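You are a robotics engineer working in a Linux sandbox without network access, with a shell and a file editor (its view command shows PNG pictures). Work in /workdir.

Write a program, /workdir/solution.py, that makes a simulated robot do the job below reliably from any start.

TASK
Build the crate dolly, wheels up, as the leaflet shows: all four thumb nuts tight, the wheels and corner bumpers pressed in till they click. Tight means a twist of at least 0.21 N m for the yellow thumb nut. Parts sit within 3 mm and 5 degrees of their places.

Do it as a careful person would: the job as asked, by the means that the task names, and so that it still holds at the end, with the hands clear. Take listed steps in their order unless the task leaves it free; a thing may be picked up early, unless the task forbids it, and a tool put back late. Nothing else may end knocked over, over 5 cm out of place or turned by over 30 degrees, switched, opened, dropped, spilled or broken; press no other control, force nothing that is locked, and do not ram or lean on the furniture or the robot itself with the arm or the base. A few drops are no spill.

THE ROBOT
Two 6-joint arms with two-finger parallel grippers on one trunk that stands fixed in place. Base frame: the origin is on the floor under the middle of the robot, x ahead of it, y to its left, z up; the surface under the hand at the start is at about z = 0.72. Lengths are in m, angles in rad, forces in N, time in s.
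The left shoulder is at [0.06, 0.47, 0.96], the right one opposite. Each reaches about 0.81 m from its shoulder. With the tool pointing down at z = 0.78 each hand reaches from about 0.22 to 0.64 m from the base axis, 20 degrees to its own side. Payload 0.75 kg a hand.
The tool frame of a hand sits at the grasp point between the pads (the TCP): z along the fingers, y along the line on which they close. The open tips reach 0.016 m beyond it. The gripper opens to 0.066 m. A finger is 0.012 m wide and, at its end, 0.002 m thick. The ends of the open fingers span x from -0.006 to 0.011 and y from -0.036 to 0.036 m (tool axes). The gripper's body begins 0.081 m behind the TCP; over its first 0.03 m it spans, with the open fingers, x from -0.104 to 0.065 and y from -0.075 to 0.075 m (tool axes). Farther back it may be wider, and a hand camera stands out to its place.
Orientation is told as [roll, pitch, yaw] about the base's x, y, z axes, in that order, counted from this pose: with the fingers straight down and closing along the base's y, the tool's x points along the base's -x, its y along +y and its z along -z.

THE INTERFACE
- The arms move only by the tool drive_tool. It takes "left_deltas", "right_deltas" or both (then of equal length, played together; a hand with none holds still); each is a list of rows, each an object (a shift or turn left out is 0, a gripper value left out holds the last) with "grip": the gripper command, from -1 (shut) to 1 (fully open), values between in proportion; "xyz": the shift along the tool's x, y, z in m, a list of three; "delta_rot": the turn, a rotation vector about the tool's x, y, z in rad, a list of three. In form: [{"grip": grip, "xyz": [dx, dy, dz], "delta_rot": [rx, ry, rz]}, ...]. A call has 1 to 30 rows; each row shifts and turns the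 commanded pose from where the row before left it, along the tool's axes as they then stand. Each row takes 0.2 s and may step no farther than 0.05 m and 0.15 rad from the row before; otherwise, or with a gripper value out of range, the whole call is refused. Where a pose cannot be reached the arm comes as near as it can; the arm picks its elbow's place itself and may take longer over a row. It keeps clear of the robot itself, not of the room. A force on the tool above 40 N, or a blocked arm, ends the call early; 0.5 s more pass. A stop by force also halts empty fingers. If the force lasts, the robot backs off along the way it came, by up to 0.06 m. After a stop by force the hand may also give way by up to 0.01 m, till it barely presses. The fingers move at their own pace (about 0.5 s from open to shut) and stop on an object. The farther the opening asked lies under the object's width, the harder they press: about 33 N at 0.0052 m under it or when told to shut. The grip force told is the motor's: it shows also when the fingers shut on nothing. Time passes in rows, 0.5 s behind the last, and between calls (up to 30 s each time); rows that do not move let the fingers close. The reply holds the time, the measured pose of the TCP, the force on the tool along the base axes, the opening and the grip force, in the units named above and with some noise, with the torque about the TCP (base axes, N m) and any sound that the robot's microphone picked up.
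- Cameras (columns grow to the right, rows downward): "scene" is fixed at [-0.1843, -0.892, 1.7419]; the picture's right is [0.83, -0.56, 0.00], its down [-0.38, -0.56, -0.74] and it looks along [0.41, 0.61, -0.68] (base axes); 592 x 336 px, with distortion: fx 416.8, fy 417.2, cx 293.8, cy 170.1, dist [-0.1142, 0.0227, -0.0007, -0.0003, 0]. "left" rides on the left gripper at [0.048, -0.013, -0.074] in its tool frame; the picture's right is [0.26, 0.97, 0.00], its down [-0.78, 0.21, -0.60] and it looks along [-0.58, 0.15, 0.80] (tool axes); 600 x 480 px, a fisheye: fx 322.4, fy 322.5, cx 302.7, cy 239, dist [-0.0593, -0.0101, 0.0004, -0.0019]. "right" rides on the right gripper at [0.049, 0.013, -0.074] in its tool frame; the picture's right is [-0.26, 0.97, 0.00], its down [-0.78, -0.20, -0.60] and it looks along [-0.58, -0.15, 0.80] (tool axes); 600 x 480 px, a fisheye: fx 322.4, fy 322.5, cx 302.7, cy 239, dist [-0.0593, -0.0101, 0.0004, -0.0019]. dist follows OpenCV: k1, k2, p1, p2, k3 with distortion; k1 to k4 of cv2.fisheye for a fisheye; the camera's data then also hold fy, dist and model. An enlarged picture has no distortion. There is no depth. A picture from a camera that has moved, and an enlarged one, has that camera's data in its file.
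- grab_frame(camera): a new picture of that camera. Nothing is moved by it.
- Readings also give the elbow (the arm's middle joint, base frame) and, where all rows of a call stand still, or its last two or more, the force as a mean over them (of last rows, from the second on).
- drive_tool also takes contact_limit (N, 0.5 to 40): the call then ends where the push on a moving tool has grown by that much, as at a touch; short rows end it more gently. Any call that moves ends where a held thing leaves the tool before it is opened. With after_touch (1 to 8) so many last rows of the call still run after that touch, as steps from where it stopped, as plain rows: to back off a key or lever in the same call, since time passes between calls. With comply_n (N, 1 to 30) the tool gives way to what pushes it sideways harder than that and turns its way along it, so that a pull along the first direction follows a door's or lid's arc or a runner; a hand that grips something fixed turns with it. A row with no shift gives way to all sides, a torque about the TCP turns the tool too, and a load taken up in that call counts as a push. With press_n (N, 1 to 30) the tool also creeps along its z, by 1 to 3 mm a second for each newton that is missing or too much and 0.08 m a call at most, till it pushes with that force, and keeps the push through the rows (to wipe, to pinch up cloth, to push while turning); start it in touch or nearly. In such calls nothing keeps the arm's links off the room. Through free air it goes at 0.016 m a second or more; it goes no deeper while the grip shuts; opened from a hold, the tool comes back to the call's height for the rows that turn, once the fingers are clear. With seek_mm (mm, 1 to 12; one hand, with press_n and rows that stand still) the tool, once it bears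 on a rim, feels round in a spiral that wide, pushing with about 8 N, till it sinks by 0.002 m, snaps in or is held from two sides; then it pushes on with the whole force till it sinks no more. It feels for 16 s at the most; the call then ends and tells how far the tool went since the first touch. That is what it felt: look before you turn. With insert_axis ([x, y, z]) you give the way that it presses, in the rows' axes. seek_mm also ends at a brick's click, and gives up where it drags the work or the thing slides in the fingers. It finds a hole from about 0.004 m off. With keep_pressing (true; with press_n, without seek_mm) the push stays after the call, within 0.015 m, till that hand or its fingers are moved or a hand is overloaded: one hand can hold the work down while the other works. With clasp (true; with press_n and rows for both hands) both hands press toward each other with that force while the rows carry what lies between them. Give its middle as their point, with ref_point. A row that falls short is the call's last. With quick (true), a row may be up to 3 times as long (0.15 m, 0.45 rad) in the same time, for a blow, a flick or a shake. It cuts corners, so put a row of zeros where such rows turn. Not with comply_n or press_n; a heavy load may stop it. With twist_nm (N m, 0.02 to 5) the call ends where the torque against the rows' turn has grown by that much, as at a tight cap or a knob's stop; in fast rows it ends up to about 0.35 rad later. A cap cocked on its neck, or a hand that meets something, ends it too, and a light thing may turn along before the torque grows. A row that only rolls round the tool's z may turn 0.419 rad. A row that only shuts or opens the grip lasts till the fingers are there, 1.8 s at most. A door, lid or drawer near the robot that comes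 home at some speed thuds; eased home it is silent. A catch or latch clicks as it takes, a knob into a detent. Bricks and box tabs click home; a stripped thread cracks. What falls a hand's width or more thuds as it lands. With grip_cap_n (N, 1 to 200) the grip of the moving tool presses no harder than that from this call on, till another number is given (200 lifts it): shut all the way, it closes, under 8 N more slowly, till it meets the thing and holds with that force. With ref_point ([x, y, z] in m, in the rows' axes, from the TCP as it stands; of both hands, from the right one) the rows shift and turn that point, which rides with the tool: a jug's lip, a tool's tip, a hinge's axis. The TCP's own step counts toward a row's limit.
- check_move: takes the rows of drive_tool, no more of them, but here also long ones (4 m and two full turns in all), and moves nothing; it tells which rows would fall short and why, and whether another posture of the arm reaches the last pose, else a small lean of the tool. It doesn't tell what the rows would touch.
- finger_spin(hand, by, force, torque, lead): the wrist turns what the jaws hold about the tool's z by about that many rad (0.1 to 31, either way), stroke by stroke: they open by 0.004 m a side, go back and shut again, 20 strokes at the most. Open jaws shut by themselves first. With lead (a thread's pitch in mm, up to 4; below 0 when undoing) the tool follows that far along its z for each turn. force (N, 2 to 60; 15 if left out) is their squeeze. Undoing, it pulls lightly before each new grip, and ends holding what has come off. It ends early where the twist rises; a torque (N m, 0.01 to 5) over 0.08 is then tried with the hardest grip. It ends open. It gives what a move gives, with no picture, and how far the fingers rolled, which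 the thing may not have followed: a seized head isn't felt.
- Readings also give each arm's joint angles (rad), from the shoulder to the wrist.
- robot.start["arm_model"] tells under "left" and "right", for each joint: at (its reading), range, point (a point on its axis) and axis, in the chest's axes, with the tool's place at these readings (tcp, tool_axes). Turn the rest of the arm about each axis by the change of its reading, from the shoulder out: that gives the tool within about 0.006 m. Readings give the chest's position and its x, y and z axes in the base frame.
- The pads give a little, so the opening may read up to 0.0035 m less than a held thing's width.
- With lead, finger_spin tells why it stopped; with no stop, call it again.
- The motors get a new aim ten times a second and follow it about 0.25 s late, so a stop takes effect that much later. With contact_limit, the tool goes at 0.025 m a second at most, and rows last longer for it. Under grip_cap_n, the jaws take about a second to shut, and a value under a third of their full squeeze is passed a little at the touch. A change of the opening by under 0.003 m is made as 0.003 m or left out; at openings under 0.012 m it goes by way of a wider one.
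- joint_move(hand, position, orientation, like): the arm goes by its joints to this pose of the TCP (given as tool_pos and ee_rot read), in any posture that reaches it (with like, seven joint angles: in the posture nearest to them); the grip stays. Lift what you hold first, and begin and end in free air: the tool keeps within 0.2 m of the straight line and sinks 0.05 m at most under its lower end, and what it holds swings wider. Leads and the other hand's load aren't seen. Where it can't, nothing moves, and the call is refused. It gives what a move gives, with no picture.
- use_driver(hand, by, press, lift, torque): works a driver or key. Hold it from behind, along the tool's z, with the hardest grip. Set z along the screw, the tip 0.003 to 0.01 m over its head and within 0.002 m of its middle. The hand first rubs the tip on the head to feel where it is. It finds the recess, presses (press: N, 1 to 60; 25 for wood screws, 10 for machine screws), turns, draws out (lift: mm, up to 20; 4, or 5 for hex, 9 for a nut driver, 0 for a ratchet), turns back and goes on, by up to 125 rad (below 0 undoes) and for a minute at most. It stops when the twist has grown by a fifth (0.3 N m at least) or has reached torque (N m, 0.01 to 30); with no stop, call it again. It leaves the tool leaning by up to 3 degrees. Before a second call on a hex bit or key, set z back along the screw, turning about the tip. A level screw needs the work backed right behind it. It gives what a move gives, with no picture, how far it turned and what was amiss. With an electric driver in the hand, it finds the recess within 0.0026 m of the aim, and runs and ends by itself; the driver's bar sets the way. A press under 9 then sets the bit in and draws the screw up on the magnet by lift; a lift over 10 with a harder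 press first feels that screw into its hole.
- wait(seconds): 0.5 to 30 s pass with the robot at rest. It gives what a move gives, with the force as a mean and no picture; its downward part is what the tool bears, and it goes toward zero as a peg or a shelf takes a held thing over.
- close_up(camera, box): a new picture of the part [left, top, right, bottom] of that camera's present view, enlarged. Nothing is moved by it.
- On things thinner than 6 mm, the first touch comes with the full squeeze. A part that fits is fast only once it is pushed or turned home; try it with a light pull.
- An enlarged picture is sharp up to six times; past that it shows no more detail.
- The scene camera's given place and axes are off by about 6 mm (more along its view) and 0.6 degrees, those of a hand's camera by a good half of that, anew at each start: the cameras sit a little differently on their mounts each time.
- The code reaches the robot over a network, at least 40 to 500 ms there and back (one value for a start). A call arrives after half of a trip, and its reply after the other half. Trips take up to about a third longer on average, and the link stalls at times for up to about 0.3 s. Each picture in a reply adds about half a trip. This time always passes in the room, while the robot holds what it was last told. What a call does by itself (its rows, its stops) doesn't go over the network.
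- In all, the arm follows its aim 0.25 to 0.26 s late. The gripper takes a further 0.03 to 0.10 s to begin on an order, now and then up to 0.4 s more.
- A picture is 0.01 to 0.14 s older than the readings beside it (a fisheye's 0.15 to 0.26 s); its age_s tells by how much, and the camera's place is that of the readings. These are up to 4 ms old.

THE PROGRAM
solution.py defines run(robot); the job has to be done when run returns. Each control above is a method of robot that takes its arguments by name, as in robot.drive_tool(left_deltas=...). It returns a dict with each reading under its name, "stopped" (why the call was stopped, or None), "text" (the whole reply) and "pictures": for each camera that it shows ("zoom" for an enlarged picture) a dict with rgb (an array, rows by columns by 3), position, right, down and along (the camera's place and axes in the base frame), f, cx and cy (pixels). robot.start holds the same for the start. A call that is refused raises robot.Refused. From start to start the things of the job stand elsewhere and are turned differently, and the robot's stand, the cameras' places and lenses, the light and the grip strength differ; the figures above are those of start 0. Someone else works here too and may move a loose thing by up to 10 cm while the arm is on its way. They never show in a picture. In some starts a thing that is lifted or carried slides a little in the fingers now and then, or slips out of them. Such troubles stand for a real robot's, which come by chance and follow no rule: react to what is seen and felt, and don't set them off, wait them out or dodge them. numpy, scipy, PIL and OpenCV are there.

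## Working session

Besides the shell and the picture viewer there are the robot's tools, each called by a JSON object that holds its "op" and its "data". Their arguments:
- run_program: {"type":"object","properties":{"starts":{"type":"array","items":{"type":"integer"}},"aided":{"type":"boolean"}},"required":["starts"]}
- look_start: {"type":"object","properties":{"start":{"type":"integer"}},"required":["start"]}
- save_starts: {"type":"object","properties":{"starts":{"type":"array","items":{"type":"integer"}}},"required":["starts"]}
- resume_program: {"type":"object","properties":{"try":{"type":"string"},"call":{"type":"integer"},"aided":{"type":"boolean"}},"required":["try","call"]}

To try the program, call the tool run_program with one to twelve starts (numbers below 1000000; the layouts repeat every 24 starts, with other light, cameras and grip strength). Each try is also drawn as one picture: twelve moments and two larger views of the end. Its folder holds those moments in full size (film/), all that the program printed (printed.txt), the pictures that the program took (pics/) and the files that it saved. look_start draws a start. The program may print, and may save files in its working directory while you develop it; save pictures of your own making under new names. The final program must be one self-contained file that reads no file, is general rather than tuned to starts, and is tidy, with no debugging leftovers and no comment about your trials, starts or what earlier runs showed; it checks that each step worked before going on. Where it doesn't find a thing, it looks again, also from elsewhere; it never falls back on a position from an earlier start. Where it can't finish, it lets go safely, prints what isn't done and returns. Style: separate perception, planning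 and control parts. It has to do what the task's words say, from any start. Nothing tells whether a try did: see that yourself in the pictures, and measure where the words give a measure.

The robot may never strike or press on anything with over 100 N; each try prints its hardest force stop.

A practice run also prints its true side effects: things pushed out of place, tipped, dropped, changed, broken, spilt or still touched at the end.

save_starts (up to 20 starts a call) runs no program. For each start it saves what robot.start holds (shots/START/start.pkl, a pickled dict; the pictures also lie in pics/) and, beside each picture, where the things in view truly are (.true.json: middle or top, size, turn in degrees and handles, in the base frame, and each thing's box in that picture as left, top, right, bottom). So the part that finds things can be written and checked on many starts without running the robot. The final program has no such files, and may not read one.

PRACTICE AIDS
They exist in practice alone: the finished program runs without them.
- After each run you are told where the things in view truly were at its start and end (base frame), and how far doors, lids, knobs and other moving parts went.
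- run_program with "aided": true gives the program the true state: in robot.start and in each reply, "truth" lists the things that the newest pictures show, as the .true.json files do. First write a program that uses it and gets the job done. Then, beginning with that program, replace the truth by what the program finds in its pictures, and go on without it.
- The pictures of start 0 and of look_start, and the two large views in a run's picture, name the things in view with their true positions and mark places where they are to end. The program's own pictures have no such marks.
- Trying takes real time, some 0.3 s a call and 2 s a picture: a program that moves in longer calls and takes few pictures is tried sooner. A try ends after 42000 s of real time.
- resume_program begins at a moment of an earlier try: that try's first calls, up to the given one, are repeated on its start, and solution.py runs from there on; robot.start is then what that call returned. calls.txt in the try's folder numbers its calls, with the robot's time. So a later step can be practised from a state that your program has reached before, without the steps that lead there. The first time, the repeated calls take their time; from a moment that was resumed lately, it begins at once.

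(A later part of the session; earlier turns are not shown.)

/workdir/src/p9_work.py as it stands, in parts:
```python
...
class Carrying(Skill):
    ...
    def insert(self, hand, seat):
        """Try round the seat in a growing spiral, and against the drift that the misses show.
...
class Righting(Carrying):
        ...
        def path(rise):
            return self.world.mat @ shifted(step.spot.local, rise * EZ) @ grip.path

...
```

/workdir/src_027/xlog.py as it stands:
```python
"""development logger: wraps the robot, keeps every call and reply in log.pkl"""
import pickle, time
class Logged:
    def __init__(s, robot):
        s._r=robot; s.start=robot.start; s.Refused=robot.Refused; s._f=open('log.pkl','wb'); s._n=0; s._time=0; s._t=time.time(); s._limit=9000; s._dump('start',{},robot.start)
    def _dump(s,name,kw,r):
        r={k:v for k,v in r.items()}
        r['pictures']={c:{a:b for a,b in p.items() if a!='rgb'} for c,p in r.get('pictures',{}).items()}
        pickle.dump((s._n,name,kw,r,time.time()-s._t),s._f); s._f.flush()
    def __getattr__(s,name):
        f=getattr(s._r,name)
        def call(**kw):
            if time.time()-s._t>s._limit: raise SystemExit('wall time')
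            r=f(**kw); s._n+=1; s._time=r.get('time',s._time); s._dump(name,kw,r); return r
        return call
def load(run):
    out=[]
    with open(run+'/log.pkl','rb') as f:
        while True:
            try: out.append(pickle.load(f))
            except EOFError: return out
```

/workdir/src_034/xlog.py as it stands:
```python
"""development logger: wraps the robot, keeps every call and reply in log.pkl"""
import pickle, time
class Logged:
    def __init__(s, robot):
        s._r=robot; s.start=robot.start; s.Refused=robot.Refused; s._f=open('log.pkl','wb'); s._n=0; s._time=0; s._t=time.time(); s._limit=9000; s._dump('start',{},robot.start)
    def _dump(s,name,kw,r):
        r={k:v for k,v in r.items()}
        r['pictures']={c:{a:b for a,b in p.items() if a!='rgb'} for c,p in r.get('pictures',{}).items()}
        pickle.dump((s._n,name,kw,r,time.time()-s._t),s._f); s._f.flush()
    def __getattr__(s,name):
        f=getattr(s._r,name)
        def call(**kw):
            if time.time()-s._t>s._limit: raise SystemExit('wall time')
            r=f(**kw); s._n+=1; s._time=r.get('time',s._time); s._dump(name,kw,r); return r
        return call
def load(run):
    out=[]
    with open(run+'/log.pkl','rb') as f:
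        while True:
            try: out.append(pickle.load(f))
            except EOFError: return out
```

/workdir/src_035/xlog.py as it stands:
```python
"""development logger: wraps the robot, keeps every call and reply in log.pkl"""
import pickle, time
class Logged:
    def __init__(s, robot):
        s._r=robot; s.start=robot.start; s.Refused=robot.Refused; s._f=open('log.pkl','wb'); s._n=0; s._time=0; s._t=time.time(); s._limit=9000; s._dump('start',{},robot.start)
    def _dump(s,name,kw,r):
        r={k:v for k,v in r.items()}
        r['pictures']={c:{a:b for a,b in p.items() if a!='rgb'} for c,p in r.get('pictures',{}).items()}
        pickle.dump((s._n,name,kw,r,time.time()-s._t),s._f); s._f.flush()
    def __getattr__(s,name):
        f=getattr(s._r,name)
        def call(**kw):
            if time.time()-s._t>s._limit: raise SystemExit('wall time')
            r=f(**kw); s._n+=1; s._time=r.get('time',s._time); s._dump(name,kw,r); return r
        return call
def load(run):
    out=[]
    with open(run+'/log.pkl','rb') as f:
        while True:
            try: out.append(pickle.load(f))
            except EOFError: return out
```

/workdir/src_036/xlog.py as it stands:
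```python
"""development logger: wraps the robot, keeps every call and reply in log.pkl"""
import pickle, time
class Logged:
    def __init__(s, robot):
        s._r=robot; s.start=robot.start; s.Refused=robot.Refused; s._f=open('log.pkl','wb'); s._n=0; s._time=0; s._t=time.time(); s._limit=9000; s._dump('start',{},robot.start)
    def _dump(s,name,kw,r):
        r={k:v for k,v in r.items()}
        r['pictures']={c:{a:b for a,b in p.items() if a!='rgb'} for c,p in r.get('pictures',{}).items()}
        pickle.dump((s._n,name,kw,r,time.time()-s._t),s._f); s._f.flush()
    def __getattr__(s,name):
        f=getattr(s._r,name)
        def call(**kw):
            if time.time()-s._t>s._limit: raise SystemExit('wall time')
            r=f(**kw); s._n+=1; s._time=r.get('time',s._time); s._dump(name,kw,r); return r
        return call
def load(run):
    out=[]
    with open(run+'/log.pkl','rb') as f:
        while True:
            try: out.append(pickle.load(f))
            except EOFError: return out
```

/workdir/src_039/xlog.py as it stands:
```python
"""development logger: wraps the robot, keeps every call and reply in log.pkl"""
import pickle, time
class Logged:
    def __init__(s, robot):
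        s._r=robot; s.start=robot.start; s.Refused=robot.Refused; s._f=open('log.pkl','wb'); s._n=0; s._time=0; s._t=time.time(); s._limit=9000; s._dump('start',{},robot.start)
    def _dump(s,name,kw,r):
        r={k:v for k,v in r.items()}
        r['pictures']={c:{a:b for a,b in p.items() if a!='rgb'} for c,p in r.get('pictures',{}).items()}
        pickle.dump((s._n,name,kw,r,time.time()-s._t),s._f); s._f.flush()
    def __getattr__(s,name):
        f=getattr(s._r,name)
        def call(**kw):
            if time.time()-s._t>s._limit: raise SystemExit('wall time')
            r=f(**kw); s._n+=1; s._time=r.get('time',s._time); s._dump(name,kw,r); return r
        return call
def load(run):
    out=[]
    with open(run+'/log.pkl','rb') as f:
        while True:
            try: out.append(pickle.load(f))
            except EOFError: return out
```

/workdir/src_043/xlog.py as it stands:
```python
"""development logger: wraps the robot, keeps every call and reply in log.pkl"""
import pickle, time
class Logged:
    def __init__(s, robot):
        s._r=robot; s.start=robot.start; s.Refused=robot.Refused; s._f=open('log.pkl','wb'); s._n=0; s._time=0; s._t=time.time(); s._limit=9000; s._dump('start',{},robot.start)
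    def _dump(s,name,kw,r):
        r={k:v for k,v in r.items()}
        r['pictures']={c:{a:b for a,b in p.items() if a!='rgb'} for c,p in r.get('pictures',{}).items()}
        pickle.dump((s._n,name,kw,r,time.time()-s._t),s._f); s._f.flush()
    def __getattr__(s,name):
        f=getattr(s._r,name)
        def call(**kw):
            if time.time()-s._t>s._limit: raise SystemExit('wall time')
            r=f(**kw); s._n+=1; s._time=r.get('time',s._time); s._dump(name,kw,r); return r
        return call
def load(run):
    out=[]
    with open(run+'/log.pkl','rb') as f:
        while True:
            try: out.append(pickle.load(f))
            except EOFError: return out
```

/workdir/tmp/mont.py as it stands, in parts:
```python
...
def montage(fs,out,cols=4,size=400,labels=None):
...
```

```bash
cd /workdir; grep -v "anchor\|calibrate" runs/048_start186/x.txt | cut -c1-170 | sed -n '/SEARCH/,$p' | grep -v "refit \(wheel\|nut\|bumper\)"; cd tmp; cat > t_pp.py <<'E'
import sys,glob,cv2
sys.path.insert(0,'/workdir/src')
from xlog import load
from mont import montage
d='/workdir/runs/'+sys.argv[1]
fs=sorted(glob.glob(d+'/pics/*.png'),key=lambda f:int(f.split('/')[-1].split('_')[0]))[4:]
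ns=[n for n,name,kw,r,t in load(d) if name in('grab_frame','close_up')]
P={n:f for n,f in zip(ns,fs) if n>=int(sys.argv[2])}
montage([cv2.imread(f) for f in P.values()],'/workdir/tmp/a.png',4,300,[str(n) for n in P])
E
python3 t_pp.py 048_start186 26
```

```text
19 SEARCH fork 0
20 go right 12 [ 442.1 -334.5  855.2] lean 0 q [ 3.2  3.4 18.3  0.6 10.2  2. ] miss [-0.4  1.4  1.6  2.8  0.5  0.1]
21 ADMIT fork 0.58 [ 469.5 -313.   769.8] tilt 146 []
21   hint [ 417.  -542.3  731.7]
21 CHECKPOINT t=594 cpu=10
21 LAY standup right cost 2.2 pitch 145 tilt 0 to [-140. -330.    0.]
23 go right 5 [ 484.7 -313.2  808.8] lean 1 q [ 3.3  5.6 16.4  0.7 10.2  3.9] miss [ 2.9  2.2  0.7  0.9 -5.9 -1.9]
25   refit fork 0.63 141 [ 0.1  0.1  1.7  0.1 12.3 11.2]
27   refit fork 0.69 163 [-0.   0.1 -1.1  0.9  9.4  4.7]
30   at grip [-0.8 -0.5 -0.1 -0.5  3.9 -3.6]
31   gripped 32.00 32.80
33 go right 16 [ 420.7 -308.4  787.6] lean 44 q [ 2.8  9.1 12.5  3.  17.6 18.7] miss [-0.2 -0.2  1.4  1.9  3.5 -3.9]
36   touch [-9.6 -3.   6.5] 32.80
37   swung [-10.9  -3.7   9. ] 32.80 [-1.1 -0.  -1.7 -6.  -1.5 -0.1]
41 SEARCH fork 0
43 go right 17 [ 409.1 -308.6  855.2] lean 0 q [ 4.1  2.8 19.1  0.6 10.   2.5] miss [-0.1  0.4 -1.1  3.3 -2.5  2.6]
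44 ADMIT fork 0.47 [ 445.3 -298.1  743.7] tilt 91 []
44   hint [ 413.  -542.1  731.6]
44 CHECKPOINT t=633 cpu=13
44 STEP standup right cost 5.0 pitch 90 tilt 48 to [ 100. -165.    0.]
46 go right 15 [ 430.2 -270.8  805.5] lean 1 q [ 4.8  4.7 18.1  0.6  8.9 16.6] miss [ 0.2 -0.8 -0.1 -1.  -0.  -5.8]
47   refit fork 0.48 210 [-2.1 -0.6 -1.8  6.2  3.   7.1]
49   refit fork 0.50 219 [-0.3 -0.2  0.2  2.6  9.2 -2.3]
51   at grip [-0.   0.5 -0.5 -1.1  1.9 -1.7]
52   gripped 2.40 32.80
55 go right 21 [ 646.3 -127.3  776.5] lean 42 q [ 6.2 10.8  9.2 -6.5  7.  -4.2] miss [ 0.8  2.9  2.9 -1.3 -7.3  2.1]
59   touch [-13.2  -9.3   4.5] 2.80
60   swung [-7.  -4.4  5.9] 2.80 [-0.4 -2.7 -1.6 -6.2  4.3 -1.4]
64 CHECKPOINT t=677 cpu=14
64 SEARCH fork 0
66 go right 10 [ 599.4 -121.7  840.5] lean 20 q [ 5.9  9.7  7.8 -0.7 11.1  4.1] miss [-0.9 -0.6 -1.  -2.1  6.8  0.4]
67 ADMIT fork 0.59 [650.5 -94.8 725.5] tilt 1 []
67 CHECKPOINT t=682 cpu=16
68 go right 19 [ 305.  -500.   955.7] lean 0 q [-1.4 -3.1 22.6  0.6 12.5 -0.9] miss [ 1.   0.1  0.4 -1.  -1.1 -3.3]
```

View /workdir/tmp/a.png

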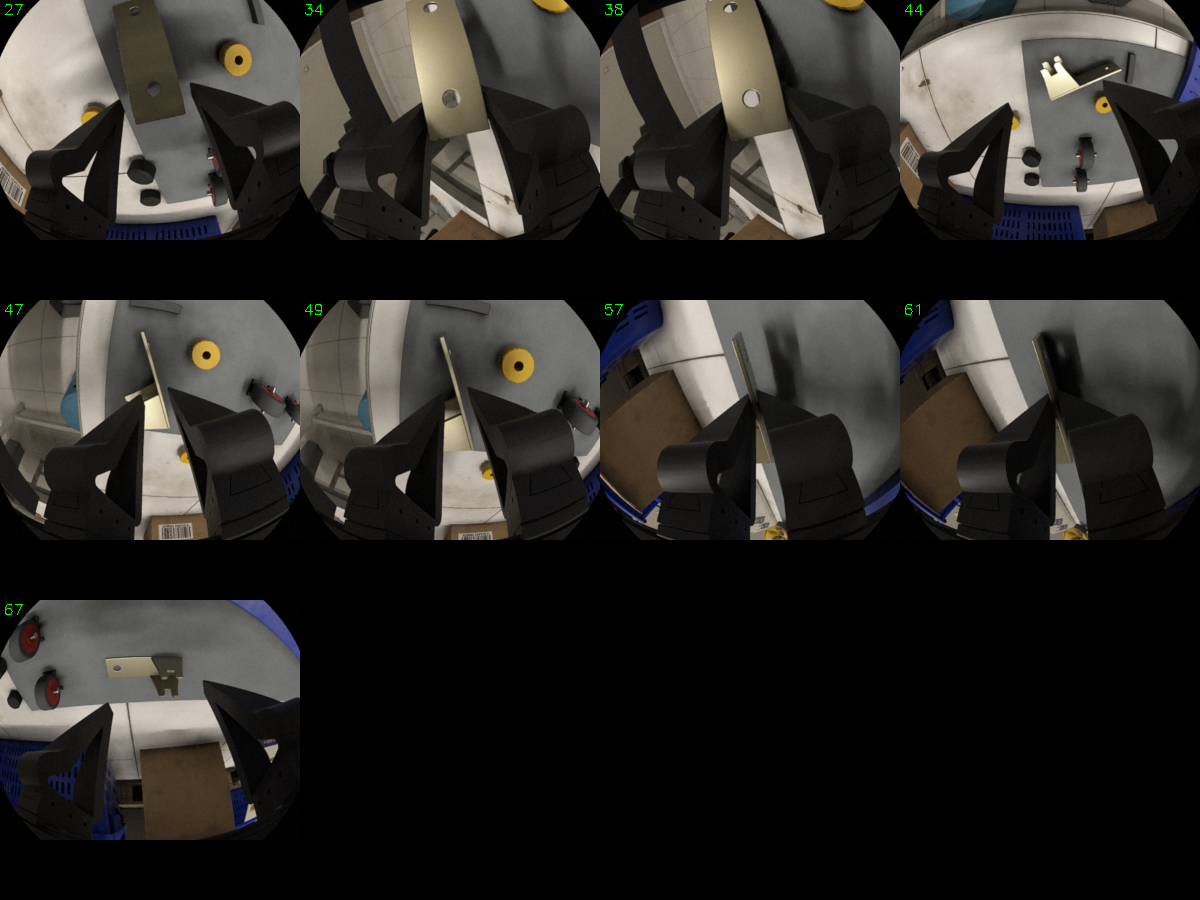

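```bash
cd /workdir/tmp; (timeout 200 python3 t_plan.py $(seq 0 23) > f1.txt 2>&1 & timeout 200 python3 t_fake.py 1 10 > f2.txt 2>&1; wait); cut -c1-150 f1.txt | tail -30; tail -12 f2.txt | cut -c1-200; cd ..; rm -rf src_049; cp -r src src_049; python3 build.py final; python3 tmp/lint.py solution.py; awk 'length>120' solution.py | wc -l; grep -n "note(\|#D\|pickle\|open(" solution.py | head; cp solution.py tmp/final_049.py; diff tmp/final_043.py solution.py | grep -c '^[<>]'
```

```text
0 (0, 0) 6s n32 top862 [2, 4, 4, 4, 4] Rbr:n0/0 Rbr:f31/31 Rfo:fr7/8 Lfo:fl16/16 Lfo:nl0/0 Rfo:nr0/0 Lnu:nl0/0 flP8 Rnu:nr8/8 frP8 <<-50,22 p8>> Lnu:f
1 (0, -0.05) 6s n32 top861 [2, 4, 4, 4, 4] Rbr:f16/16 Rbr:n0/0 Rfo:fr0/0 Lfo:nl0/0 Rfo:nr0/0 Lfo:fl24/24 Rnu:fr7/8 frP8 Lnu:nl8/8 frPNone Rnu:nr8/8 fr
2 (0, 0) 5s n32 top865 [2, 4, 4, 4, 4] Rbr:n0/0 Rbr:f31/31 Rfo:fr8/8 Lfo:fl16/16 Rfo:nr0/0 Lfo:nl1/0 Lnu:nl0/0 flP8 Rnu:nr8/8 frP8 <<-50,22 p8>> Lnu:f
3 (0.05, 0.05) 6s n34 top862 [2, 4, 4, 4, 4] Lbr:n8/8 Rbr:@d-12,-6516/16 Rfo:@m20,-3850/0 <<-94,-22 p8>> Lbr:f16/16 Rfo:fr0/2 Lfo:fl0/2 Lfo:nl1/2 Rfo:
4 (0, 0.05) 6s n32 top850 [2, 4, 4, 4, 4] Lbr:n0/0 Lbr:f31/31 Lfo:fl8/8 Rfo:fr16/16 Rfo:nr0/0 Lfo:nl1/0 Rnu:nr1/0 frP8 Lnu:nl12/12 flP8 <<-50,-11 p8>>
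5 (0.1, 0.05) 5s n33 top866 [2, 4, 3, 4, 4] Lbr:n16/16 Rbr:@m0,-3858/8 <<-94,22 p8>> Rbr:@d-12,-408/8!7 Lbr:f16/16 Lfo:fl1/2 Rfo:fr16/16 Rfo:nr0/2 Lfo
6 (0.05, -0.1) 5s n33 top866 [2, 4, 4, 4, 4] Rbr:n0/0 Rbr:f24/24 Rfo:fr8/8 Lfo:nl16/16 Rfo:nr12/12 <<-94,-11 p8>> Lfo:fl24/24 Rnu:fr0/2 frP8 Rnu:nr1/2
7 (0.05, 0.05) 6s n35 top862 [2, 4, 4, 4, 4] Lbr:n8/8 Lnu:@m-20,3851/0 Lnu:@m20,2750/0 Rbr:@d-12,-6516/16 <<-94,0 p8>> Lbr:f8/8 Rfo:fr0/2 Lfo:fl0/2 Rf
8 (0.05, -0.05) 8s n38 top866 [2, 4, 4, 4, 4] Rbr:n0/0 Rbr:@d-12,016/16 Lfo:@m-140,3300/0 Rfo:@m-60,-3850/0 Rfo:@m-60,-2750/0 <<-94,-33 p8>> Rbr:f2/2 
9 (0, 0) 5s n32 top866 [2, 4, 4, 4, 4] Rbr:n0/0 Rbr:f31/31 Rfo:fr8/8 Lfo:nl0/0 Lfo:fl16/16 Rfo:nr1/0 Rnu:nr1/0 frP8 Lnu:nl8/8 flP8 <<-72,0 p8>> Rnu:fr
10 (0.1, -0.1) 5s n37 top867 [2, 4, 4, 4, 4] Rbr:n0/0 Rbr:@d-12,-408/8 <<-94,22 p8>> Rbr:f2/2 Rfo:fr0/2 Lfo:nl0/2 Rfo:nr12/12 Lfo:fl31/31 Rnu:fr22/22 
11 (0, 0) 5s n32 top863 [2, 4, 4, 4, 4] Rbr:n0/0 Rbr:f31/31 Rfo:fr8/8 Lfo:fl15/16 Lfo:nl0/0 Rfo:nr1/0 Rnu:nr5/0 frP8 Lnu:nl12/12 flP8 <<-50,22 p8>> Rn
12 (0.05, 0.05) 6s n33 top866 [2, 4, 4, 4, 4] Lbr:n8/8 Rbr:@m0,-3858/8 <<-94,-22 p8>> Rbr:f16/16 Rfo:fr0/2 Lfo:fl0/2 Rfo:nr0/2 Lfo:nl0/2 Rnu:fr1/2 frP
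13 (0, -0.1) 5s n32 top919 [2, 4, 3, 4, 4] Rbr:f8/8 Rbr:n0/0 Rfo:fr0/0 Rfo:nr0/0 Lfo:nl8/8 <<-94,33 p-8>> Lfo:fl10/2 Rnu:fr8/6 frP-8 Lnu:fl12/10 frPNo
14 (0.1, 0.05) 5s n33 top863 [2, 4, 4, 3, 4] Lbr:n16/16 Rbr:@d-12,-9024/24 <<-94,22 p8>> Lbr:f16/16 Lfo:fl0/2 Rfo:fr16/16 Rfo:nr0/2 Lfo:nl8/8 Lnu:fl7/
15 (0.05, 0.05) 7s n34 top850 [2, 4, 4, 4, 4] Lbr:n8/8 Rbr:@m0,-3850/0 <<-94,-22 p8>> Rbr:@d-12,-400/2!7 Lbr:f16/16 Lfo:fl0/2 Rfo:fr0/2 Rfo:nr0/2 Lfo:
16 (0.05, 0.05) 7s n35 top866 [2, 4, 4, 4, 4] Lbr:n8/8 Rbr:@d-12,-6516/16 Rfo:@m-100,-3850/0 Rfo:@m60,-38512/12 <<-94,-22 p8>> Lbr:f16/16 Rfo:fr0/2 Lf
17 (0, 0) 6s n32 top850 [2, 4, 4, 4, 4] Rbr:n0/0 Rbr:f31/31 Rfo:fr8/8 Lfo:fl16/16 Rfo:nr0/0 Lfo:nl0/0 Lnu:nl0/0 flP8 Rnu:nr7/8 frP8 <<-50,22 p8>> Lnu:
18 (0.1, 0.1) 6s n36 top868 [2, 3, 4, 4, 4] Lbr:n8/8 Lnu:@m-100,3300/0 Lbr:@d-12,4024/24 <<-94,-11 p8>> Lbr:f16/16 Lfo:fl7/8 Rfo:fr16/16 Rfo:nr16/16 M
19 (0.1, -0.05) 6s n35 top864 [2, 4, 4, 4, 4] Rbr:n8/8 Rbr:@d-12,-4024/24 <<-94,0 p8>> Rbr:f8/8 Rfo:fr0/2 Lfo:nl0/2 Rfo:nr0/2 Lfo:fl24/24 Rnu:fr0/2 fr
20 (0, 0.05) 6s n32 top848 [2, 4, 4, 4, 4] Lbr:n0/0 Lbr:f31/31 Lfo:fl7/8 Rfo:fr16/16 Rfo:nr0/0 Lfo:nl10/12 Rnu:nr1/0 frP8 Lnu:nl8/8 flP8 <<-50,-11 p8>
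21 (0.05, 0) 7s n37 top866 [2, 4, 4, 4, 4] Rbr:n8/8 Lwh:@m20,3852/0 Lbr:@d-12,6516/16 Lfo:@m60,2750/0 Lfo:@m-100,3301/0 Lnu:@m-20,2750/0 <<-94,11 p8>>
22 (0.05, -0.05) 7s n35 top861 [2, 4, 4, 4, 4] Rbr:n0/0 Lfo:@m-100,3851/0 Lfo:@m-20,38516/16 Rbr:@d-12,016/16 <<-94,55 p8>> Rbr:f8/8 Lfo:fl0/2 Rfo:fr0
23 (0.05, 0) 7s n35 top849 [2, 4, 4, 4, 4] Rbr:n8/8 Lbr:@d-12,6516/16 Lnu:@m-100,3300/0 Lfo:@m-60,3851/0 <<-94,22 p8>> Rbr:f16/16 Lfo:fl0/2 Rfo:fr0/2 
The dolly is built.
The far left nut was tightened with 0.49 N m.
The far right nut was tightened with 0.49 N m.
The near left nut was tightened with 0.49 N m.
The near right nut was tightened with 0.49 N m.
1 calls 981 time 1660 troubles []
The dolly is built.
The far left nut was tightened with 0.49 N m.
The far right nut was tightened with 0.49 N m.
The near left nut was tightened with 0.49 N m.
The near right nut was tightened with 0.49 N m.
10 calls 1074 time 1829 troubles []
3482 lines
once: ['__len__', '__str__']
undefined: ['refusal']
attr never read: []
twice: []
0
1286:        hand.note(view.frame @ inverse(hand.given_mount))
2490:        self.note(read_pose(reply, self.side))
2497:    def note(self, reading):
94
```

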